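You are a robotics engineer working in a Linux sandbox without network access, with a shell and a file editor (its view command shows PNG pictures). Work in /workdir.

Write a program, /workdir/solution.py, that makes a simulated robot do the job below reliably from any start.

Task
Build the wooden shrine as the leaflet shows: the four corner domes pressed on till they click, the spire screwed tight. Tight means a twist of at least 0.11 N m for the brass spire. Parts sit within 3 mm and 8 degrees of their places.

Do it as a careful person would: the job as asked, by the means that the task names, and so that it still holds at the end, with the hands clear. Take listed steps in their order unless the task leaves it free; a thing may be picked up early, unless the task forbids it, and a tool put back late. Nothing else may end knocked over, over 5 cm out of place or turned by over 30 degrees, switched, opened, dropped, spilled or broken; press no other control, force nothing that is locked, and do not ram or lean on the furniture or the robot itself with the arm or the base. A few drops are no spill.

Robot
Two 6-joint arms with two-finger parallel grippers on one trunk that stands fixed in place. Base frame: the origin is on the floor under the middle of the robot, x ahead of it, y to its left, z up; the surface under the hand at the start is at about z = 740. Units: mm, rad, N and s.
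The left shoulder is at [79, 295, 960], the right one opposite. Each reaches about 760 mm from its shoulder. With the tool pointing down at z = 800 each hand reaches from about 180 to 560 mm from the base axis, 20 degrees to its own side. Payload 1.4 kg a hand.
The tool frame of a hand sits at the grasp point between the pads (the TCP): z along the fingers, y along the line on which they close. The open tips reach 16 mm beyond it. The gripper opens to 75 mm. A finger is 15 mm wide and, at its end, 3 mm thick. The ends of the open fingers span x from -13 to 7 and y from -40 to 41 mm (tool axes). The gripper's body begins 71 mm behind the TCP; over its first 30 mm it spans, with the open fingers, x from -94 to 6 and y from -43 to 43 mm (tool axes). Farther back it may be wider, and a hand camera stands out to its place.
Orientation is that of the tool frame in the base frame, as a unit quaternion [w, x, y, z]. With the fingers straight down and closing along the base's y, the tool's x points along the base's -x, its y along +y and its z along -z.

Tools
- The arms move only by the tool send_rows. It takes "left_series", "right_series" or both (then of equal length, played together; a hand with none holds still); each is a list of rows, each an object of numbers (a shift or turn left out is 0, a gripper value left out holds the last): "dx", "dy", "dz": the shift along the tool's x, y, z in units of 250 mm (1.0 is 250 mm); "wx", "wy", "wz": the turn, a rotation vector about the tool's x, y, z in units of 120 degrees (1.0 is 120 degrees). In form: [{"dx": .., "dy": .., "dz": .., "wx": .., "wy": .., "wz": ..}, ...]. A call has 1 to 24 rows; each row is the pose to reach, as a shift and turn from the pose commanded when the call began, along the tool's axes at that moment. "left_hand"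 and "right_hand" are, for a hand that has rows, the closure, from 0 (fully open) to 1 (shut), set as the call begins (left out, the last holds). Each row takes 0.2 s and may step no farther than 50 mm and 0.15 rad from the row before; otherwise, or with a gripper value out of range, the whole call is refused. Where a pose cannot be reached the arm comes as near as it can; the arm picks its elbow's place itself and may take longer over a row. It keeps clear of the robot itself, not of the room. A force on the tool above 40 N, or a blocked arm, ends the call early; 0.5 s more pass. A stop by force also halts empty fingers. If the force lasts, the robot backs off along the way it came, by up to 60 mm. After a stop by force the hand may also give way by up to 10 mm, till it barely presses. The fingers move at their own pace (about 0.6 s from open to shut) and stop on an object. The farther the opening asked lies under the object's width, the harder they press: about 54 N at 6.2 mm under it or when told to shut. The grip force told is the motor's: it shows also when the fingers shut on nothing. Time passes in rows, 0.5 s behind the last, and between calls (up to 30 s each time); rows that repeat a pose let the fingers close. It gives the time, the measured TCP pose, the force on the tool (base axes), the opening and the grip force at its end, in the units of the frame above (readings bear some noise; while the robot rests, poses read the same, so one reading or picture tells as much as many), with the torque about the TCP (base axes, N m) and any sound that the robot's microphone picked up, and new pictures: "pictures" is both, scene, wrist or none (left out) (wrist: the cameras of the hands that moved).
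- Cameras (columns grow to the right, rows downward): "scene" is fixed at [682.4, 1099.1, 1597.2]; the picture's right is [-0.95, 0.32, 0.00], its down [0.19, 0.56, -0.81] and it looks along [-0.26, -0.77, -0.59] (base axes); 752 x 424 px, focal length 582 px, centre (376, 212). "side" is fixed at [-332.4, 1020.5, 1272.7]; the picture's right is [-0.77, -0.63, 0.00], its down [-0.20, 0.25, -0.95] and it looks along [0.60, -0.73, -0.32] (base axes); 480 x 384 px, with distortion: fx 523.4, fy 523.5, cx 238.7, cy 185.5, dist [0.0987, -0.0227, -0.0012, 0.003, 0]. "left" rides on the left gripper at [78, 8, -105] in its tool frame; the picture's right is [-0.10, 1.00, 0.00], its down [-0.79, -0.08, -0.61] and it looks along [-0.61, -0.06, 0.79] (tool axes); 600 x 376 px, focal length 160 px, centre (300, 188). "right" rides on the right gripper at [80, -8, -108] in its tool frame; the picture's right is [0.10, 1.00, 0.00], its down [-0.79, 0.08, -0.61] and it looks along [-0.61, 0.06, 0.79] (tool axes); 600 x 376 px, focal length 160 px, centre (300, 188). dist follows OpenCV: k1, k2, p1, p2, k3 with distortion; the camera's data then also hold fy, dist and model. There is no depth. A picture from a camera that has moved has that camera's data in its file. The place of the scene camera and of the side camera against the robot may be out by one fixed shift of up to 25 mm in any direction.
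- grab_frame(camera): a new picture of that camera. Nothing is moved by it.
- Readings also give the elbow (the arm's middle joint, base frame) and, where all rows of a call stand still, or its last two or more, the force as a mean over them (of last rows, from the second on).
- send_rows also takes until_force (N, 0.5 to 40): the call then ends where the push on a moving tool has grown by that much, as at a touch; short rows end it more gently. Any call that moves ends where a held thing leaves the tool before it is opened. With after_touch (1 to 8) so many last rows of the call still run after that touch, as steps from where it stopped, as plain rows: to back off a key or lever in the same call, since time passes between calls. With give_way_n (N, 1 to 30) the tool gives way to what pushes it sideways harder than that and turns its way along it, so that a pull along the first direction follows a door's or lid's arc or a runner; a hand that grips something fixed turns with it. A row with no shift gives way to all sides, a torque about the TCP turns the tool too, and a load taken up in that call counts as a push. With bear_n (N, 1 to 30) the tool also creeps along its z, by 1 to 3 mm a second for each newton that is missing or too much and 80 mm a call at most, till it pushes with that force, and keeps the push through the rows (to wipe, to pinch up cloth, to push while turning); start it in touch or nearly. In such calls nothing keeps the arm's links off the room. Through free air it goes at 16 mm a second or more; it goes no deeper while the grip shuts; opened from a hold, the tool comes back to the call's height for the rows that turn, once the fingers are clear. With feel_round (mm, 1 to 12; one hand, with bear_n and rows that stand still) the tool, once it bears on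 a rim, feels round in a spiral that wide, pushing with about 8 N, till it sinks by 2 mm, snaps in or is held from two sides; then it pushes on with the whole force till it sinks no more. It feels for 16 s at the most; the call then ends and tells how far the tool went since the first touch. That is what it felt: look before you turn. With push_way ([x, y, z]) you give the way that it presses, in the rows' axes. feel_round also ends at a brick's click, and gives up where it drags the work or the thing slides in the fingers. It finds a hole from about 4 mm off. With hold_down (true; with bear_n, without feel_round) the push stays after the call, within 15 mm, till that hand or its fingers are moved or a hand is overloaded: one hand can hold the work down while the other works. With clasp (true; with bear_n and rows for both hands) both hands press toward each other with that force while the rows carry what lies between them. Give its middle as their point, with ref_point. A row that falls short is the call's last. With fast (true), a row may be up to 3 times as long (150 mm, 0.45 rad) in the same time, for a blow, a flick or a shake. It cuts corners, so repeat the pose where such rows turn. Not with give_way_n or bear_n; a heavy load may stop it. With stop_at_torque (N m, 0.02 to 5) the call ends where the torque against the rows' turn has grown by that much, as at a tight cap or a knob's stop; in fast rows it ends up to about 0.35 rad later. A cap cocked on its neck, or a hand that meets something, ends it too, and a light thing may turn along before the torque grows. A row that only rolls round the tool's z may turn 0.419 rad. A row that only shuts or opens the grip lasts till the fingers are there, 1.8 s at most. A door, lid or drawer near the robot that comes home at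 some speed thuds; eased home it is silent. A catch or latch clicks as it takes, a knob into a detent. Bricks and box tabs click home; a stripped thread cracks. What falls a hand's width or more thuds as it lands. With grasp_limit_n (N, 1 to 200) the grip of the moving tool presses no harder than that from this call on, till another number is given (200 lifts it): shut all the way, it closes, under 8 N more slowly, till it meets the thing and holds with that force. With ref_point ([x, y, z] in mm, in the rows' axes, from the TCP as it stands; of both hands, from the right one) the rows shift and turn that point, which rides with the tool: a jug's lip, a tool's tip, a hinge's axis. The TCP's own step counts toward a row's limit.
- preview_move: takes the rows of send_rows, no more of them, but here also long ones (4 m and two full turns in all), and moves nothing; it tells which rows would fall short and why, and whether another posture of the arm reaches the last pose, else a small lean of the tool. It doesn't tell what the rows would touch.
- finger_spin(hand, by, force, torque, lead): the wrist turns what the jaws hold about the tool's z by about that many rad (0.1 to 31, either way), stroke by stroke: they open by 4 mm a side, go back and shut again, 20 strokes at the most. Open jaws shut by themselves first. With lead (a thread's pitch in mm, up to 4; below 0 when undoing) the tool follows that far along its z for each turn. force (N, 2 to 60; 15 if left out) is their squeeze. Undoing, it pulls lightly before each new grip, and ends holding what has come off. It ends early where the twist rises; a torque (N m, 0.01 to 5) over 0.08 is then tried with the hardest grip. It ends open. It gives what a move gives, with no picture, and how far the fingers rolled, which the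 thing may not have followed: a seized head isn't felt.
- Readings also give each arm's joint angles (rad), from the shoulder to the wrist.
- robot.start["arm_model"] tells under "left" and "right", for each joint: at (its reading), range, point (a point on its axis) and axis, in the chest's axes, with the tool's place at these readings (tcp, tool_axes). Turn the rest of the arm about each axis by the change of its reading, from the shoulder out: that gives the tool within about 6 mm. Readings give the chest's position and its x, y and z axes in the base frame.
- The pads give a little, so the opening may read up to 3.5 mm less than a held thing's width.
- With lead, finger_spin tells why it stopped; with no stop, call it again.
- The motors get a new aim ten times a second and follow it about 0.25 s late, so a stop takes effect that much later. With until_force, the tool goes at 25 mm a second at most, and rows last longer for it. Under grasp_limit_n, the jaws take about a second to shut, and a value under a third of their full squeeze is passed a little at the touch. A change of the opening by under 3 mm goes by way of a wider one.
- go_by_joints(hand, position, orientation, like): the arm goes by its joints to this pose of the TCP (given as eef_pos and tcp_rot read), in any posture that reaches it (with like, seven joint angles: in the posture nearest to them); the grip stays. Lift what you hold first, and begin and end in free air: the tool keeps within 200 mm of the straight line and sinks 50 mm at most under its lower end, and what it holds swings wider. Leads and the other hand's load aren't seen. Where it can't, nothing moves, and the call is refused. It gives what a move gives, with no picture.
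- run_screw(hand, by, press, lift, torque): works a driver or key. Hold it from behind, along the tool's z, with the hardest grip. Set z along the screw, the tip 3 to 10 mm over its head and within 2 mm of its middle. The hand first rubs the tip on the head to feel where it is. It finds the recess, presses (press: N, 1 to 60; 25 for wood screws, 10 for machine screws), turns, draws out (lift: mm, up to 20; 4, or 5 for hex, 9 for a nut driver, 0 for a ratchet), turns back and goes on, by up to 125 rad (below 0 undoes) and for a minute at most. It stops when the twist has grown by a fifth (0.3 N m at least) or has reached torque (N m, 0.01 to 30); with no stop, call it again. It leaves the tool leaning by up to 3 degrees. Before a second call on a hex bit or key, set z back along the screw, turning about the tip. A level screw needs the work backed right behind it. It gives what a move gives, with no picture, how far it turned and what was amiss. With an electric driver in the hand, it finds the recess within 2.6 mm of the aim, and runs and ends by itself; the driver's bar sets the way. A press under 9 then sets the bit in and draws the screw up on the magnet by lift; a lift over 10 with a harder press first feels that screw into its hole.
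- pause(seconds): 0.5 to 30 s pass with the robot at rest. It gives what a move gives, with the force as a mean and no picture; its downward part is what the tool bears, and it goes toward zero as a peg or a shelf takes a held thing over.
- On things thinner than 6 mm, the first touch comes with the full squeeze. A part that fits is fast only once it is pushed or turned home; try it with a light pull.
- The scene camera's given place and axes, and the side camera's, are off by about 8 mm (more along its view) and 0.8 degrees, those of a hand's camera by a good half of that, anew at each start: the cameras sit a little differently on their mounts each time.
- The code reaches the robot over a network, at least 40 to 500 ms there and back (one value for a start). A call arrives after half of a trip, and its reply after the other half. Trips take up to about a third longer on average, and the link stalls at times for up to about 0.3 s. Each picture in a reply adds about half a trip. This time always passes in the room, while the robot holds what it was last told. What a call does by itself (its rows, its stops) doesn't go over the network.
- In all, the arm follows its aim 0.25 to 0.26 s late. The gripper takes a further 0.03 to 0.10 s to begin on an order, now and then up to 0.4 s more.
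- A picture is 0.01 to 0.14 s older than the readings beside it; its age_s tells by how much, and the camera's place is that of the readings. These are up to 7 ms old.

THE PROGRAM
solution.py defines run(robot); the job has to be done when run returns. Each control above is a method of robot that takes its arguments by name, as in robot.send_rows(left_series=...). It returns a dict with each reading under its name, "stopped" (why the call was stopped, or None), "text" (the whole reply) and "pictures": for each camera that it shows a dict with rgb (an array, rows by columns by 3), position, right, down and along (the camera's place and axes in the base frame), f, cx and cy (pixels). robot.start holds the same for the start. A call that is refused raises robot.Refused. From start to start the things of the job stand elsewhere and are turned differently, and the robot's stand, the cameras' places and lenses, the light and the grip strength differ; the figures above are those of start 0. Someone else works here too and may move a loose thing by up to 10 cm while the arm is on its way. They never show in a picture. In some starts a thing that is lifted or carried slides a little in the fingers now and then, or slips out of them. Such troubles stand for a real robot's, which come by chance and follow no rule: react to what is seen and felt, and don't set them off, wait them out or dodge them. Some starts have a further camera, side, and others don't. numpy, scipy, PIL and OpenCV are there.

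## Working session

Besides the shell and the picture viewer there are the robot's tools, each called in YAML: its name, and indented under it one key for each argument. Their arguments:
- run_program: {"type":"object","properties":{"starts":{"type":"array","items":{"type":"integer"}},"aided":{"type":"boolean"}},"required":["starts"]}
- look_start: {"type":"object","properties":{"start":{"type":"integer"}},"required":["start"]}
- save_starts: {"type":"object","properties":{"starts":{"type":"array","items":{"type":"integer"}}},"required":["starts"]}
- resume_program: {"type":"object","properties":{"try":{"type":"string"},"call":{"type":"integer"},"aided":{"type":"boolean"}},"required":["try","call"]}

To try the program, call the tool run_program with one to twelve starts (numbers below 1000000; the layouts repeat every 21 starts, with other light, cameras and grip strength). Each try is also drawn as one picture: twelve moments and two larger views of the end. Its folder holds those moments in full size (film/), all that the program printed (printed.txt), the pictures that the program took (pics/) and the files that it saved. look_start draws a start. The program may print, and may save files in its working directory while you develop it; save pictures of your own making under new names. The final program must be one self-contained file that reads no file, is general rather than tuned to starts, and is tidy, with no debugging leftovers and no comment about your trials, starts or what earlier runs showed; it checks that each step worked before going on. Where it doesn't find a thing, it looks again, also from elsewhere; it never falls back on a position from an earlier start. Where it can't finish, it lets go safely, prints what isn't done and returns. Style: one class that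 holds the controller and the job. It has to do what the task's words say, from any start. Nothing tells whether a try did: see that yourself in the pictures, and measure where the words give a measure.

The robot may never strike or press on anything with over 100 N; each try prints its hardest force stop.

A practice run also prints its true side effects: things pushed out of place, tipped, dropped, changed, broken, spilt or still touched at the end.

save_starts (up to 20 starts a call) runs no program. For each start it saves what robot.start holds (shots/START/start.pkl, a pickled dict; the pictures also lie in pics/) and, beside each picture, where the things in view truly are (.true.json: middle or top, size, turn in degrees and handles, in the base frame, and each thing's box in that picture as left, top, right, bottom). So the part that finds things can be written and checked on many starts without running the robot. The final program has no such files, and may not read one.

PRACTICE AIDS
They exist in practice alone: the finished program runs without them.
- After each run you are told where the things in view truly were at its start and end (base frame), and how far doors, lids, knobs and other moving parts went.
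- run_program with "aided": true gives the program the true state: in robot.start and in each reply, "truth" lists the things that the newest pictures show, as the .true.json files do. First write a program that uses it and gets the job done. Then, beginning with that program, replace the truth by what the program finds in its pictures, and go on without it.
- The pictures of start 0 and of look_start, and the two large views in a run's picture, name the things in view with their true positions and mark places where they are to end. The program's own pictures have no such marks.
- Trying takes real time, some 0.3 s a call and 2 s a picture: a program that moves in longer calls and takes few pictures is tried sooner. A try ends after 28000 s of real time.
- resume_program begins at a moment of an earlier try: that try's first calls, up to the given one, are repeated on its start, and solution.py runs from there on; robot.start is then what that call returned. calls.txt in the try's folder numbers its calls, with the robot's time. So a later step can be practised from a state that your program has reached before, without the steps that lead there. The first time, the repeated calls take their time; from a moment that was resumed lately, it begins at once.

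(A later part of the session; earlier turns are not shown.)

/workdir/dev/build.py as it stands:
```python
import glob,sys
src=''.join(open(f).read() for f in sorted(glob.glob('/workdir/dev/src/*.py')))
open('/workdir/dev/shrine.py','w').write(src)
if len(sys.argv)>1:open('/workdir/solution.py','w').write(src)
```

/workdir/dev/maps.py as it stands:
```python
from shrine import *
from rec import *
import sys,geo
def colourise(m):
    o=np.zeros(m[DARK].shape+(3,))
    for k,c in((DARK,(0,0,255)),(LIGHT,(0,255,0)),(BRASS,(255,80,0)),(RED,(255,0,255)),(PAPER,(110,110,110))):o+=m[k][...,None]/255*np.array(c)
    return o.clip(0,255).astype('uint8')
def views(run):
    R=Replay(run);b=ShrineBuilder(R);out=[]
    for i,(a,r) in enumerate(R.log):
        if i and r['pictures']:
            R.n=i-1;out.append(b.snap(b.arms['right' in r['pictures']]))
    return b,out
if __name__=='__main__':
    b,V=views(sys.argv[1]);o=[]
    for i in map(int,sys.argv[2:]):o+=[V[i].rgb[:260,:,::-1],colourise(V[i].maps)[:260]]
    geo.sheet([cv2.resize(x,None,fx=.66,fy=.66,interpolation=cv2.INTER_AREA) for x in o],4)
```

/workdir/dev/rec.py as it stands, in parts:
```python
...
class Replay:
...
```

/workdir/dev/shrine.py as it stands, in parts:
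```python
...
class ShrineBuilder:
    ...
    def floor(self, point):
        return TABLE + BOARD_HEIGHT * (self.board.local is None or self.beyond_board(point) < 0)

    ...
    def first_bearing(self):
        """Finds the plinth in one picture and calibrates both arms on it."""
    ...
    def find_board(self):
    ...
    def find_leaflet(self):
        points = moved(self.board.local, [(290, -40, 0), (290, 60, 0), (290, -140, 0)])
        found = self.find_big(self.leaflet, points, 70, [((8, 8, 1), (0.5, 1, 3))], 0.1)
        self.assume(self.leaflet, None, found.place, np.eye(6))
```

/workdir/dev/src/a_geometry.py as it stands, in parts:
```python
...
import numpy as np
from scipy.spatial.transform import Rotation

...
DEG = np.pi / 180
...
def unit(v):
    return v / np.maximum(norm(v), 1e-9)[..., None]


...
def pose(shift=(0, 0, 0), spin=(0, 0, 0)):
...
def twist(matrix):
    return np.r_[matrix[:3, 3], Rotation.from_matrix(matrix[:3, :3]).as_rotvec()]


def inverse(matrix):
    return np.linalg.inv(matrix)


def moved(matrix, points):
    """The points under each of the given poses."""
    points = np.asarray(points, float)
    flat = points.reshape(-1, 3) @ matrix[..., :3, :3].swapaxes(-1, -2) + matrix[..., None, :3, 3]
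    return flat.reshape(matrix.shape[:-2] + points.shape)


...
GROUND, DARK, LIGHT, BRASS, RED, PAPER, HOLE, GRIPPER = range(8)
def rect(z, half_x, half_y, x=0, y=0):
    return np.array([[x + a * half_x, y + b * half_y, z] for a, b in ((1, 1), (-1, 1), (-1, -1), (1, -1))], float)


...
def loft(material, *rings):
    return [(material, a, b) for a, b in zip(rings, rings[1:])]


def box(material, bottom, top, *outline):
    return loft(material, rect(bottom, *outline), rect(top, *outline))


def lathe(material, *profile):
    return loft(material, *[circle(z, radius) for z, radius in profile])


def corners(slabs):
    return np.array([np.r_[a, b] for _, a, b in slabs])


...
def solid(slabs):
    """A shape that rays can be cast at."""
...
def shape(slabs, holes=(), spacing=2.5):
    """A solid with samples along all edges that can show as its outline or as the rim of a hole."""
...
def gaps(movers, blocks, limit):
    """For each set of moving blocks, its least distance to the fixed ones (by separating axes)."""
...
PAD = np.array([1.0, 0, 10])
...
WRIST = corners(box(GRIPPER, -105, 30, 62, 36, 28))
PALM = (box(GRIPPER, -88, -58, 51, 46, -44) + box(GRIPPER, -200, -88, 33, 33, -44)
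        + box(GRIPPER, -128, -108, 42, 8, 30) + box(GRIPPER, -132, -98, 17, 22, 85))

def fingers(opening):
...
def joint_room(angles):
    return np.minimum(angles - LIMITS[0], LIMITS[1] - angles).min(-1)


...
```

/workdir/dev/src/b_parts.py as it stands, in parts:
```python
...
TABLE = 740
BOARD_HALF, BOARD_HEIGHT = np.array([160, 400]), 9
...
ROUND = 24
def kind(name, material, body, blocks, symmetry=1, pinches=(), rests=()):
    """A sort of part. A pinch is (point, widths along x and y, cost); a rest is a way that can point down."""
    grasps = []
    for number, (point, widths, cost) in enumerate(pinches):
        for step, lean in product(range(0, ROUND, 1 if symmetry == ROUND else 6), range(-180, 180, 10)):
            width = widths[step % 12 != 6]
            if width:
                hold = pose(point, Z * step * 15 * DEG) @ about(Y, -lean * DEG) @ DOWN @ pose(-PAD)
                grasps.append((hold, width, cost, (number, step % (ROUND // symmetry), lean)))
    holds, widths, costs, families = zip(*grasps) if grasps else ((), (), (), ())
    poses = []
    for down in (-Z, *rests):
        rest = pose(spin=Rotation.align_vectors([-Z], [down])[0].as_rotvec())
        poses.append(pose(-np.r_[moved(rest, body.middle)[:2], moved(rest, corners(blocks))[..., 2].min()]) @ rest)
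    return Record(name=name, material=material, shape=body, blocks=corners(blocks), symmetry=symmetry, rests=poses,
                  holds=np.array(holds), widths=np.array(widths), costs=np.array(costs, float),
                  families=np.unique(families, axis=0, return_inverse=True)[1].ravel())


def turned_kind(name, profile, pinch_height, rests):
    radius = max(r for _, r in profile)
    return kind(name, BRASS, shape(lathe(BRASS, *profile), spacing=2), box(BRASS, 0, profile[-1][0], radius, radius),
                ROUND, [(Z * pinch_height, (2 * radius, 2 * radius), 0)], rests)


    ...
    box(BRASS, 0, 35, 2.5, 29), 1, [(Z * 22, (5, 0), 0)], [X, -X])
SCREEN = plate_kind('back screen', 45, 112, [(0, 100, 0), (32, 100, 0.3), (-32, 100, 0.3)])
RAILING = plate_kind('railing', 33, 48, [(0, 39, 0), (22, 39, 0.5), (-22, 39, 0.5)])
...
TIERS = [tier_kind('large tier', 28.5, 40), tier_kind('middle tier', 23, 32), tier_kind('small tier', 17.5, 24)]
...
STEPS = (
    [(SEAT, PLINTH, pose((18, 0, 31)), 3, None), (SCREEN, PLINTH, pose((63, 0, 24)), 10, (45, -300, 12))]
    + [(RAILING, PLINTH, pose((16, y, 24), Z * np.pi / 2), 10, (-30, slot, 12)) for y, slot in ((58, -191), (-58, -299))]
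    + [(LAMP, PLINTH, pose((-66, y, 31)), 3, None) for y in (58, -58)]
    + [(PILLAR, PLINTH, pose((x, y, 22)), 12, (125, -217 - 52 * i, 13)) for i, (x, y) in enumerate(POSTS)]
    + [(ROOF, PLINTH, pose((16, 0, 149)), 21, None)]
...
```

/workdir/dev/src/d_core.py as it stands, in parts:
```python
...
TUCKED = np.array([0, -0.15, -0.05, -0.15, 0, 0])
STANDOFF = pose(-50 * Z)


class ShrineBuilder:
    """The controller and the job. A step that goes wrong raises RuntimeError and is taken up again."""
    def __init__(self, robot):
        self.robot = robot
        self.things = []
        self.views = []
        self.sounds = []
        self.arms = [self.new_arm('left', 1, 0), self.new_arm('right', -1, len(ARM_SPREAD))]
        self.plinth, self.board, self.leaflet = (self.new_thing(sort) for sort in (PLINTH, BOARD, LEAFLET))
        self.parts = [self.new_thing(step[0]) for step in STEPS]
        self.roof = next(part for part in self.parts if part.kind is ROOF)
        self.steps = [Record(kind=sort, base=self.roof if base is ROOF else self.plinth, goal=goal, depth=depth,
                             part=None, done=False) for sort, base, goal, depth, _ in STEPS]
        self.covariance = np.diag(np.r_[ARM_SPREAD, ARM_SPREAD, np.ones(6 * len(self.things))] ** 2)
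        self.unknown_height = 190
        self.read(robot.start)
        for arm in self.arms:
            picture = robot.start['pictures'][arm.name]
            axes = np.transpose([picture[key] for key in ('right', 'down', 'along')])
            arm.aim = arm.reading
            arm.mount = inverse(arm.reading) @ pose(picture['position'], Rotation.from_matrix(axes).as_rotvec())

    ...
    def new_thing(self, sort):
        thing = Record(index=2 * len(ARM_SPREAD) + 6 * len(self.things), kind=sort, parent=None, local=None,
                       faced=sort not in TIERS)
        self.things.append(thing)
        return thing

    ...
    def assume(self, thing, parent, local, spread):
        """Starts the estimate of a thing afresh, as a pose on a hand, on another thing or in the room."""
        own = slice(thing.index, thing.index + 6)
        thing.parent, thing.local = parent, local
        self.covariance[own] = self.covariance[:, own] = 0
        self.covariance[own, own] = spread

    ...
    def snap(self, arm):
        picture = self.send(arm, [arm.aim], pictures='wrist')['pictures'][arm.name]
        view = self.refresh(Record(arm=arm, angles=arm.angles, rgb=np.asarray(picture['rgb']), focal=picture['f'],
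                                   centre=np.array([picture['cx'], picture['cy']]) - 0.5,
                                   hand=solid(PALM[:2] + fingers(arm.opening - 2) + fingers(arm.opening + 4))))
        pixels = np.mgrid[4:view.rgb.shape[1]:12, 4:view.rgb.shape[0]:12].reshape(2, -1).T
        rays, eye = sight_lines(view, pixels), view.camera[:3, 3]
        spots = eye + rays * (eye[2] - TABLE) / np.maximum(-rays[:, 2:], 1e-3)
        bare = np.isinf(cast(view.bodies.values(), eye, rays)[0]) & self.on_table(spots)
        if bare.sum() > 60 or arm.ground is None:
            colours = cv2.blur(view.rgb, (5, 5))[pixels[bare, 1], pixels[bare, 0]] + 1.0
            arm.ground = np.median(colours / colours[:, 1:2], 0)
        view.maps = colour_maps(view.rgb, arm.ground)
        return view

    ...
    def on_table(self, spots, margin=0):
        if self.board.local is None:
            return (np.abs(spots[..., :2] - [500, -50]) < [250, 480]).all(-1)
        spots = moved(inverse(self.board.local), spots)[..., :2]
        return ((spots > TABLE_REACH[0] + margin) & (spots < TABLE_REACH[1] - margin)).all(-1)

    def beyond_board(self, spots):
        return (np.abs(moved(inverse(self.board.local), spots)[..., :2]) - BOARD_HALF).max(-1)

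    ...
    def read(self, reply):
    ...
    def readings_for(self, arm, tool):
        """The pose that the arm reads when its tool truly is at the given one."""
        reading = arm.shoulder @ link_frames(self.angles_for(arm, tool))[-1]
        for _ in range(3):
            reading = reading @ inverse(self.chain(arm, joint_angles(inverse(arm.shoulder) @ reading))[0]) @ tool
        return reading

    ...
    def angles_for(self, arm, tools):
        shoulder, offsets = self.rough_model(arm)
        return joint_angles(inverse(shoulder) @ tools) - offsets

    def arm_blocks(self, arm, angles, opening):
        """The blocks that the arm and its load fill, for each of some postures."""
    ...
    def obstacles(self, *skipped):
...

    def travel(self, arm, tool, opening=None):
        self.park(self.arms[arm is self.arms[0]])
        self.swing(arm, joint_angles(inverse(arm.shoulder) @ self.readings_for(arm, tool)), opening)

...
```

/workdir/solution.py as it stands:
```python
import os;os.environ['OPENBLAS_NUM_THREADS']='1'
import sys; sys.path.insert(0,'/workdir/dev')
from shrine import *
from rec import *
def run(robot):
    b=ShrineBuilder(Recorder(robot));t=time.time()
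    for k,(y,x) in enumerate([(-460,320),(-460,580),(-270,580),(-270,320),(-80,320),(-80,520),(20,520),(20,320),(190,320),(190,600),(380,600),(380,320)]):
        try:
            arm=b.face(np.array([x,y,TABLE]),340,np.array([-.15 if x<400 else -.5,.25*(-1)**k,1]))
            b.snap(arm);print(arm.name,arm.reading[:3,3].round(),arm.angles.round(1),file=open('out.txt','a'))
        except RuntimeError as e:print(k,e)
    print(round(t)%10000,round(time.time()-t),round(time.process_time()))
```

View /workdir/v/a.png

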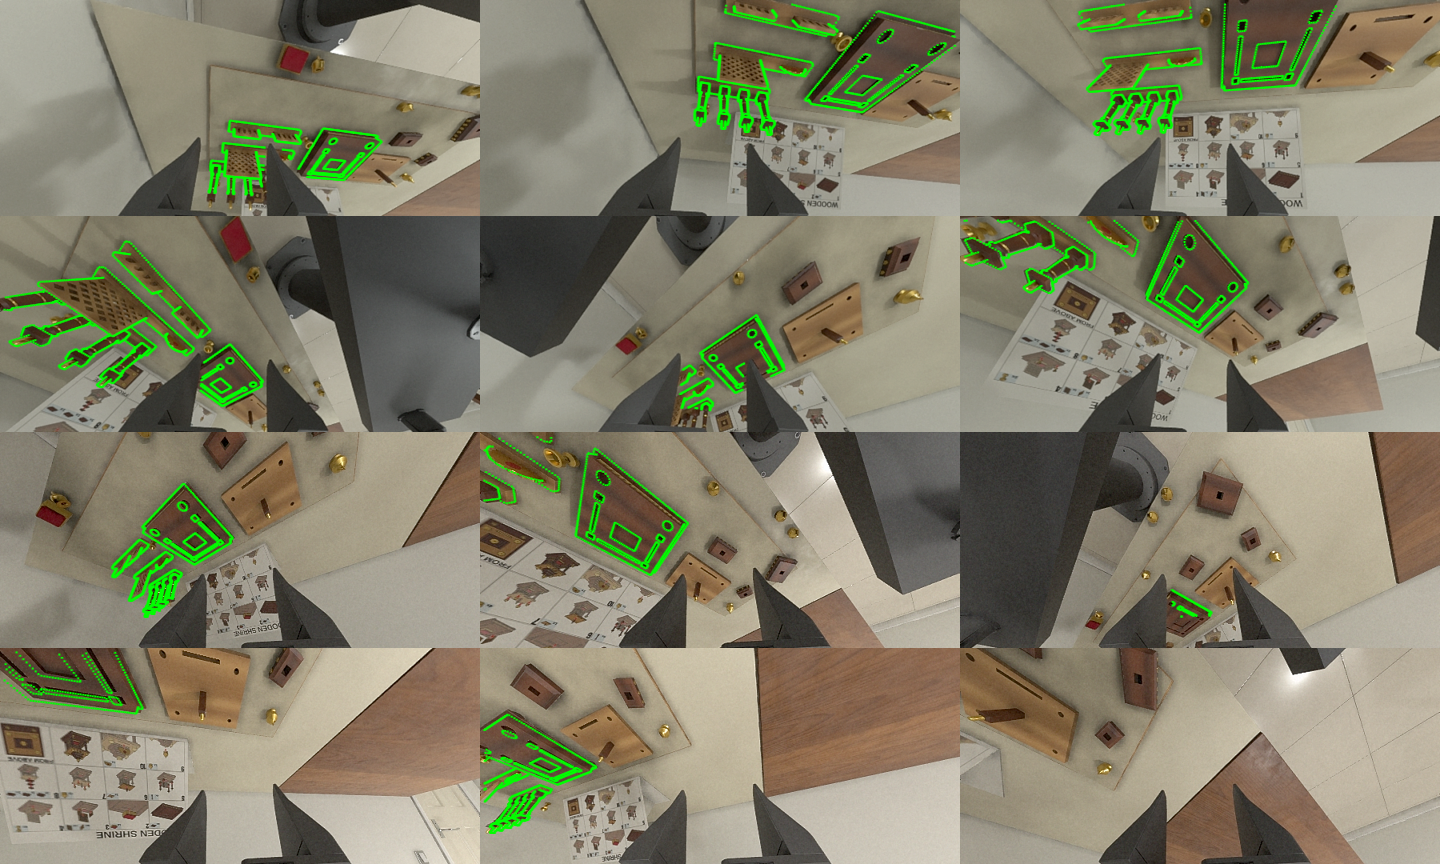

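```bash
cd /workdir/dev; python3 - <<'E'
p='src/b_parts.py';s=open(p).read()
old=s[s.index("    holds, widths, costs, families = zip"):s.index("    poses = []")]
s=s.replace(old,"""    if grasps and symmetry < ROUND:
        hands = {width: corners(PALM + fingers(width + 4)) for width in {grasp[1] for grasp in grasps}}
        room = gaps(np.array([moved(hold, hands[width]) for hold, width, _, _ in grasps]), corners(blocks), 2)
        grasps = [grasp for grasp, gap in zip(grasps, room) if gap > 1]
"""+old)
open(p,'w').write(s)
E
cat > src/f_plan.py <<'E'

    # Planning.

    def reach_costs(self, sort, places, rises):
        """How awkward each hold is for each arm with the part at each place; infinite where it is out of reach."""
        tools = places[:, None] @ sort.holds
        leans = np.arctan2(-tools[..., 2, 0], -tools[..., 2, 2])
        place, hold = np.nonzero((tools[..., 2, 2] < 0.1) & (moved(tools, (102, 0, -98))[..., 2] > TABLE))
        tools, costs = tools[place, hold], np.full((len(places), 2, len(sort.holds)), np.inf)
        stations = tools, tools @ STANDOFF, pose(np.outer(rises, Z))[place] @ tools
        for number, arm in enumerate(self.arms if len(tools) else ()):
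            room = np.min([joint_room(self.angles_for(arm, station)) for station in stations], 0)
            cost = sort.costs[hold] + 0.8 * (leans[place, hold] - 15 * DEG) ** 2 + (0.25 / room) ** 2
            costs[place, number, hold] = np.where(room > 0.06, cost, np.inf)
        return costs

    def add_crowding(self, costs, part, place, rise):
        """Adds to the costs at one place how near each hold brings the arm to other things."""
        blocks = self.obstacles(part)
        for row, arm in zip(costs, self.arms):
            hold = np.nonzero(np.isfinite(row))[0]
            for lift, back in ((0, 0), (7, 0), (4, 25), (4, 50), (rise, 0)):
                if len(hold):
                    tools = pose(Z * lift) @ place @ part.kind.holds[hold] @ pose(-Z * back)
                    body = self.arm_blocks(arm, self.angles_for(arm, tools), part.kind.widths[hold] + JAW_ROOM)
                    gap = np.minimum(gaps(body[:, :6], blocks, 25) / 2, gaps(body[:, 6:10], blocks, 12.5))
                    row[hold] += np.where(gap > 0.8, (3 / gap) ** 2, np.inf)
                    hold = hold[gap > 0.8]

    def free_places(self, part, count):
        """Random poses in which the part could be set down flat and well clear of other things."""
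        sort = part.kind
        spots = self.random.uniform([215, -1, 0], [520, 1, 0], (30 * count, 3))
        spots[:, 1] = spots[:, 1] * 120 + spots[:, 1] ** 3 * 360
        spots[:, 2] = self.floor(spots)
        rests = np.array(sort.rests)[self.random.integers(-1, len(sort.rests), len(spots)).clip(0)]
        places = pose(spots, np.outer(self.random.uniform(-np.pi, np.pi, len(spots)), Z)) @ rests
        body = moved(places, sort.blocks)
        beyond = self.beyond_board(body)
        good = ((beyond.max((1, 2)) < -6) | (beyond.min((1, 2)) > 8)) & self.on_table(body, 12).all((1, 2))
        blocks = self.obstacles(part)
        blocks = blocks[blocks[..., 2].max(1) > TABLE + BOARD_HEIGHT + 4]
        return places[good][gaps(body[good], blocks, 16) > 15][:count]

    def plan(self, part, target, depth):
        """The first leg of the best way to the target: arm, hold, where the part goes, and whether it is the last."""
        sort = part.kind
        places = np.concatenate([[self.place(part), target], self.free_places(part, 200)])
        rises = np.r_[20, depth + 10, np.full(len(places) - 2, 20)]
        for count in (2, len(places)):
            costs, checked = self.reach_costs(sort, places[:count], rises[:count]), set()
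            costs += self.random.uniform(0, part.failures, costs.shape[1:])
            order = np.argsort(sort.families)
            firsts = np.unique(sort.families[order], return_index=True)[1]
            best = np.minimum.reduceat(costs[..., order], firsts, 2).reshape(count, -1)
            legs = np.array([(row + best).min(1) + LEG_COST for row in best])
            while True:
                totals, before = dijkstra(legs, indices=1, return_predecessors=True)
                way = [0]
                while before[way[-1]] >= 0:
                    way.append(before[way[-1]])
                if checked >= set(way):
                    break
                for stop in set(way) - checked:
                    self.add_crowding(costs[stop], part, places[stop], rises[stop])
                    best[stop] = np.minimum.reduceat(costs[stop][:, order], firsts, 1).ravel()
                    legs[stop] = legs[:, stop] = (best[stop] + best).min(1) + LEG_COST
                    checked.add(stop)
            if totals[0] < (2 * LEG_COST + 3 if count == 2 else np.inf):
                number, family = divmod((best[0] + best[way[1]]).argmin(), len(firsts))
                take, give = (np.where(sort.families == family, costs[stop, number], np.inf).argmin() for stop in way[:2])
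                return Record(arm=self.arms[number], hold=sort.holds[take], width=sort.widths[take], last=len(way) == 2,
                              place=places[way[1]] @ sort.holds[give] @ inverse(sort.holds[take]), cost=totals[0])
        return None
E
python3 - <<'E'
p='src/d_core.py';s=open(p).read()
s=s.replace("STANDOFF = pose(-50 * Z)\n","STANDOFF = pose(-50 * Z)\nJAW_ROOM = 12\nLEG_COST = 5\n")
s=s.replace("        self.sounds = []\n","        self.sounds = []\n        self.random = np.random.default_rng(0)\n")
s=s.replace("faced=sort not in TIERS)","faced=sort not in TIERS, failures=0)")
open(p,'w').write(s)
p='src/a_geometry.py';s=open(p).read()
s=s.replace("from scipy.spatial","from scipy.sparse.csgraph import dijkstra\nfrom scipy.spatial")
open(p,'w').write(s)
E
cat > t3.py <<'E'
from t1 import *
def setup(bx,by,px,py,yaw):
    b=ShrineBuilder(Replay('017_start1'));b.unknown_height=0;I=np.eye(6)
    b.assume(b.board,None,pose((bx,by,740)),I);b.assume(b.leaflet,None,pose((bx+205,by-40,740)),I)
    b.assume(b.plinth,None,pose((px,py,749),Z*yaw*DEG),I)
    for p,st in zip(b.parts,STEPS):
        if st[4]:b.assume(p,b.board,pose(st[4]),I)
    return b
def best(b,p,T,rise):
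    c=b.reach_costs(p.kind,T[None],[rise])[0];b.add_crowding(c,p,T,rise)
    a,h=np.unravel_index(c.argmin(),c.shape);t=T@p.kind.holds[h]
    return f"{c.min():.1f}{'LR'[a]}{np.arctan2(-t[2,0],-t[2,2])/DEG:.0f}" if np.isfinite(c.min()) else '---'
if __name__=='__main__':
  for L in [(450,40,479,40,0),(450,-10,479,-10,0),(450,-110,479,-110,0),(450,-160,479,-160,0),(400,-10,429,-10,0),(500,-10,529,-10,0),(500,-104,529,-103,0),(500,-110,378,-118,5),(450,-10,486,-35,-13),(450,-60,368,-61,187),(450,-60,500,-93,-89)]:
    b=setup(*L);o=[];t=time.time()
    for p,st in zip(b.parts,b.steps):
        T=b.place(st.base)@st.goal
        s=p.kind.name[:2]+':'+best(b,p,T,st.depth+10)
        if p.local is not None:
            pl=b.plan(p,T,st.depth)
            s+='<'+best(b,p,b.place(p),20)+(f'={pl.cost:.0f}' if pl else '=X')
        o.append(s);b.assume(p,st.base,st.goal,np.eye(6))
    print(L,round(time.time()-t),*o)
E
python3 build.py; python3 t3.py; python3 - <<'E'
from t1 import *
for s in (16,2):
    b,V=views(glob.glob(f'../runs/01[67]_start{s}')[0].split('/')[-1]);b.views=V
    b.first_bearing();b.find_board();b.find_leaflet();print(twist(inverse(b.board.local)@b.leaflet.local))
E
```

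```text
(450, 40, 479, 40, 0) 2 se:0.9L20 ba:0.8L50<1.2R10=9 ra:0.5L40<0.4R20=6 ra:0.5R40<0.5R10=7 la:0.4L20 la:0.4R20 pi:1.3R60<0.4R30=7 pi:0.9R50<0.4R30=7 pi:0.4L30<0.4R30=6 pi:0.5R30<0.4R30=6 ro:0.5L40 do:1.1L30 do:1.2R40 do:1.0L20 do:1.0R30 la:1.6L50 mi:1.2L40 sm:1.3L40 sp:0.6L40 cr:2.8R60<0.6R20=X
(450, -10, 479, -10, 0) 2 se:0.9R20 ba:0.9L50<1.3R10=9 ra:0.5L40<0.4R20=6 ra:0.5R40<0.5R0=7 la:0.4L20 la:0.4R20 pi:1.0R60<0.4R30=7 pi:1.1R60<0.4R30=7 pi:0.5L30<0.4R30=6 pi:0.5R30<0.4R30=6 ro:0.6R40 do:1.1L30 do:1.1R30 do:1.0L30 do:1.0R30 la:1.5L50 mi:1.3R40 sm:1.3R40 sp:0.7R40 cr:2.8L60<0.6R20=X
(450, -110, 479, -110, 0) 2 se:0.8R20 ba:1.3L60<0.9R30=7 ra:0.5R40<0.5R0=7 ra:0.5R40<0.4R20=6 la:0.4R20 la:0.4R20 pi:1.0L60<0.4R30=7 pi:5.1R20<0.4R30=11 pi:0.5R30<0.4R30=6 pi:0.4R30<0.5R30=6 ro:0.5R40 do:1.1R30 do:1.1R30 do:1.0R30 do:1.0R20 la:2.1R50 mi:1.2R30 sm:1.2R30 sp:0.6R40 cr:2.7L60<0.8R20=X
(450, -160, 479, -160, 0) 2 se:0.8R10 ba:1.3L70<0.7R30=8 ra:0.5R40<0.4R10=7 ra:0.5R40<0.4R20=6 la:0.4R20 la:0.4R20 pi:1.3L70<0.4R30=7 pi:5.0R20<0.4R30=11 pi:0.4R30<0.5R30=6 pi:0.4R30<0.5R40=6 ro:0.5R30 do:1.1R30 do:1.1R30 do:1.0R20 do:0.9R20 la:5.0R50 mi:1.1R30 sm:1.1R30 sp:0.6R40 cr:2.7L60<0.9R10=X
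(400, -10, 429, -10, 0) 2 se:0.8R20 ba:0.6L40<0.7R10=7 ra:0.5L40<0.4R10=6 ra:0.5R40<0.5R0=8 la:0.4L20 la:0.4R20 pi:0.7R50<0.4R30=6 pi:0.8R40<0.4R30=6 pi:0.5L30<0.4R30=6 pi:0.4R30<0.4R30=6 ro:0.6R40 do:1.1L30 do:1.0R30 do:1.0L20 do:1.0R20 la:1.4L50 mi:1.3R40 sm:1.3R40 sp:0.6R40 cr:2.8L60<0.6R20=X
(500, -10, 529, -10, 0) 2 se:1.1R30 ba:1.5L70<15.8R-10=29 ra:0.5L40<0.5R20=7 ra:0.5R40<0.5R10=7 la:0.4L20 la:0.4R20 pi:2.2R70<0.5R40=8 pi:4.4R80<0.5R40=11 pi:0.5L30<0.5R40=6 pi:0.5R30<0.5R40=6 ro:0.7R50 do:1.3L40 do:1.3R40 do:1.1L30 do:1.1R30 la:12.3R60 mi:1.4R50 sm:1.4R50 sp:0.8R50 cr:2.8L60<0.9R20=X
(500, -104, 529, -103, 0) 2 se:0.9R20 ba:1.8L80<2.1R40=16 ra:0.5R40<0.5R10=7 ra:0.5R40<0.5R20=6 la:0.4R20 la:0.4R20 pi:2.0L70<0.5R40=8 pi:5.5R70<0.5R40=12 pi:0.5R30<0.5R40=6 pi:0.4R30<0.6R40=6 ro:0.5R40 do:1.4L60 do:1.2R40 do:1.1R30 do:1.0R30 la:14.0R60 mi:1.2R40 sm:1.2R40 sp:0.7R40 cr:2.8L60<1.0R20=X
(500, -110, 378, -118, 5) 2 se:0.7R10 ba:0.6L40<2.0R40=8 ra:0.5L40<0.5R10=7 ra:0.6R40<0.5R20=6 la:0.4R20 la:0.4R10 pi:0.5L40<0.5R40=6 pi:1.2R30<0.5R40=7 pi:0.4R30<0.5R40=6 pi:0.4R20<0.6R40=6 ro:0.5R30 do:1.0R20 do:1.0R20 do:0.9R20 do:0.9R20 la:1.3L40 mi:1.1R30 sm:1.1R30 sp:0.6R40 cr:2.7L60<0.9R10=X
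(450, -10, 486, -35, -13) 2 se:0.9R20 ba:0.6R40<1.3R10=8 ra:0.5L40<0.4R20=6 ra:0.5R40<0.5R0=7 la:0.4L20 la:0.4R20 pi:0.8R50<0.4R30=6 pi:0.7R40<0.4R30=6 pi:0.4L30<0.4R30=6 pi:0.5R30<0.4R30=6 ro:0.6L40 do:1.3L40 do:1.1R30 do:1.1L30 do:1.0R20 la:1.4R50 mi:1.3L50 sm:1.3L50 sp:0.6R40 cr:2.7R60<0.9R40=X
(450, -60, 368, -61, 187) 2 se:0.7R10 ba:0.4L30<1.1R20=7 ra:0.4R10<0.4R10=6 ra:0.5R10<0.4R10=6 la:0.4R20 la:0.4L20 pi:0.5L30<0.4R30=6 pi:0.4L30<0.4R30=6 pi:0.4R30<0.4R30=6 pi:0.5R30<0.4R30=6 ro:0.5R30 do:0.9R20 do:0.9R20 do:0.9R20 do:1.0L20 la:1.2L30 mi:1.1R30 sm:1.2R30 sp:0.6L40 cr:2.7L60<0.6R10=X
(450, -60, 500, -93, -89) 2 se:0.8R20 ba:0.4R30<1.1R20=7 ra:1.3L60<0.5R20=8 ra:0.5L40<0.4R10=6 la:0.5R30 la:0.4R20 pi:0.5R30<0.4R30=6 pi:0.4R30<0.4R30=6 pi:0.5R40<0.4R30=6 pi:0.5R30<0.4R30=6 ro:0.5R40 do:1.1R30 do:1.0R20 do:1.3R30 do:1.0R20 la:1.2R30 mi:1.2R30 sm:1.2R30 sp:0.6R40 cr:2.7R60<1.2R40=X
[198.3 -28.7   2.6  -0.    0.    0.1]
[212.1 -37.    3.4   0.   -0.   -0.1]
```

```bash
cd /workdir/dev; python3 - <<'E'
p='src/a_geometry.py';s=open(p).read()
s=s.replace("""PALM = (box(GRIPPER, -88, -58, 51, 46, -44) + box(GRIPPER, -200, -88, 33, 33, -44)
""","""RAIL = box(GRIPPER, -88, -58, 51, 46, -44)
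PALM = (box(GRIPPER, -101, -70, 50, 43, -44) + box(GRIPPER, -200, -101, 33, 33, -44)
""")
s=s.replace('''def corners(slabs):''','''def tapered(*profile):
    return loft(BRASS, *[rect(z, half, half) for z, half in profile])


def corners(slabs):''')
open(p,'w').write(s)
p='src/d_core.py';s=open(p).read()
s=s.replace("solid(PALM[:2] + fingers","solid(RAIL + fingers")
s=s.replace('''    def travel(self, arm, tool, opening=None):''','''    def within_reach(self, arm, tool):
        """The pose itself, or else the same with the least lean about the pads that the arm can reach."""
        pad = moved(tool, PAD)
        axis = unit(np.cross(pad - arm.shoulder[:3, 3], Z))
        tools = pose(pad, np.outer(np.arange(16) * DEG, axis)) @ pose(-pad) @ tool
        return tools[np.minimum(joint_room(self.angles_for(arm, tools)), 0.05).argmax()]

    def travel(self, arm, tool, opening=None):''')
s=s.replace("self.readings_for(arm, tool)), opening)","self.readings_for(arm, self.within_reach(arm, tool))), opening)")
open(p,'w').write(s)
p='src/b_parts.py';s=open(p).read()
s=s.replace("""    return kind(name, BRASS, shape(lathe(BRASS, *profile), spacing=2), box(BRASS, 0, profile[-1][0], radius, radius),
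""","""    blocks = tapered((0, radius), (pinch_height + 6, radius), profile[-1])
    return kind(name, BRASS, shape(lathe(BRASS, *profile), spacing=2), blocks,
""")
s=s.replace("[(0, 100, 0), (32, 100, 0.3), (-32, 100, 0.3)]","[(y, z, abs(y) / 100) for y in (0, 32, -32) for z in (98, 75)]")
s=s.replace("""moved(rest, corners(blocks))[..., 2].min()]""","""moved(rest, feet)[..., 2].min()]""")
s=s.replace("    poses = []\n","    poses, feet = [], body.points if rests else corners(blocks)\n")
open(p,'w').write(s)
p='src/f_plan.py';s=open(p).read()
s=s.replace("stations = tools, tools @ STANDOFF, pose(np.outer(rises, Z))[place] @ tools","stations = tools, pose(np.outer(rises, Z))[place] @ tools")
open(p,'w').write(s)
E
python3 build.py; python3 t3.py | sed 's/ra:.*pi:/../; s/do:.*do:/../'; sed -n 1,200p exp.py | head -120
```

```text
(450, 40, 479, 40, 0) 2 se:0.8L20 ba:0.7L40<0.6R20=8 ..0.5R30<0.4R30=6 ro:0.5L40 ..1.0R30 la:1.6R60 mi:1.2L40 sm:1.2L40 sp:0.6L40 cr:1.0R40<0.6R20=7
(450, -10, 479, -10, 0) 2 se:0.9R20 ba:0.8L50<0.6R10=7 ..0.4R30<0.4R30=6 ro:0.6R40 ..1.0R20 la:1.5L50 mi:1.3R40 sm:1.3R40 sp:0.6R40 cr:1.0L40<0.6R20=7
(450, -110, 479, -110, 0) 1 se:0.8R10 ba:0.7R40<0.5R20=6 ..0.4R30<0.5R30=6 ro:0.5R30 ..0.9R20 la:1.7L60 mi:1.2R30 sm:1.2R30 sp:0.6R40 cr:1.1R40<0.7R10=7
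(450, -160, 479, -160, 0) 1 se:0.7R10 ba:0.9R40<0.5R30=6 ..0.4R30<0.5R40=6 ro:0.5R30 ..0.9R20 la:3.9R60 mi:1.1R30 sm:1.1R30 sp:0.6R40 cr:1.2R40<0.8R10=8
(400, -10, 429, -10, 0) 2 se:0.8R10 ba:0.6R40<0.5R10=6 ..0.4R30<0.4R30=6 ro:0.5R40 ..0.9R20 la:1.4L50 mi:1.3R40 sm:1.3R40 sp:0.6R40 cr:0.9L40<0.6R20=7
(500, -10, 529, -10, 0) 3 se:1.1R30 ba:1.4L70<1.2R10=14 ..0.5R30<0.5R40=6 ro:0.7R50 ..1.0R30 la:2.2R60 mi:1.4R50 sm:1.4R50 sp:0.8R50 cr:1.1R40<0.7R20=7
(500, -104, 529, -103, 0) 1 se:0.9R20 ba:1.7L80<0.8R30=11 ..0.4R30<0.6R40=6 ro:0.5R40 ..1.0R20 la:3.9R60 mi:1.2R40 sm:1.2R40 sp:0.6R40 cr:1.2R40<0.8R20=7
(500, -110, 378, -118, 5) 1 se:0.7R0 ba:0.5R20<0.8R30=6 ..0.4R20<0.6R40=6 ro:0.5R30 ..0.9R20 la:1.3L40 mi:1.1R30 sm:1.1R30 sp:0.6R30 cr:0.9L40<0.7R10=7
(450, -10, 486, -35, -13) 1 se:0.9R20 ba:0.6R40<0.6R10=6 ..0.5R30<0.4R30=6 ro:0.6L40 ..0.9R20 la:1.4R50 mi:1.3L50 sm:1.3L50 sp:0.6R40 cr:0.9R40<0.9R40=7
(450, -60, 368, -61, 187) 1 se:0.7R0 ba:0.4R20<0.6R20=6 ..0.4R30<0.4R30=6 ro:0.5R30 ..0.9L20 la:1.2L30 mi:1.1R30 sm:1.1R30 sp:0.6R30 cr:0.9L40<0.6R10=9
(450, -60, 500, -93, -89) 1 se:0.8R10 ba:0.4R30<0.6R20=6 ..0.4R30<0.4R30=6 ro:0.5R30 ..0.9R20 la:1.2R30 mi:1.2R30 sm:1.2R30 sp:0.6R40 cr:0.9R40<0.9R30=7
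from probe import *
from cal5 import cols,grav,pose,inv,unit
KS=['off','base','baser','sfr','g','sg','link','tilt']
X=pickle.load(open('/workdir/dev/X0.pkl','rb'))
np.set_printoptions(precision=1,suppress=True,linewidth=160)
def true(h,Tt):
    q=ik(h,Tt[:3,3],Tt[:3,:3]);r=dict(h=h,C=Tt,q=q,g=grav(h,q),qc=q,qp=None)
    d=cols(r,KS)[0][:,6:]@X[h][6:];return Tt@pose(d[:3],ex(d[3:]))
def toread(h,T):
    A=T.copy()
    for k in range(4):A=A@inv(true(h,A))@T
    return A
class Exp(Probe):
    def now(s,h):return true(h,pose(*s.meas(h)))
    def go(s,h,p,R,say=None,**k):
        A=toread(h,pose(p,R));r=s.move(h,A[:3,3],A[:3,:3],**k)
        if say:s.say(h,say,p)
        return r
    def say(s,h,t,p=(0,0,0)):
        r=s.last;std=('clock','left_','right_','chest','pictures','truth','left joints','right joints')
        print(len(s.log)-1,t,s.now(h)[:3,3]-p,'F',r[h+'_contact_force'],'o',r[h+'_opening'],'t',r['clock'],*[l for l in r['text'].split('\n') if not l.startswith(std)])
    def shift(s,h,d,**k):
        return s.move(h,s.cmd[h][0]+d,s.cmd[h][1],**k)
    def servo(s,h,p,R,n=3,**k):
        s.go(h,p,R,**k)
        for i in range(n):
            e=np.array(p)-s.now(h)[:3,3]
            if np.abs(e).max()<.7:break
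            s.shift(h,e*.8)
    def grip(s,h,w,**k):return s.rows(h,[s.cmd[h]]*4,grip=w,**k)
    def pic(s,h,tag=''):return s.rows(h,[s.cmd[h]],pic='wrist',tag=tag)
```

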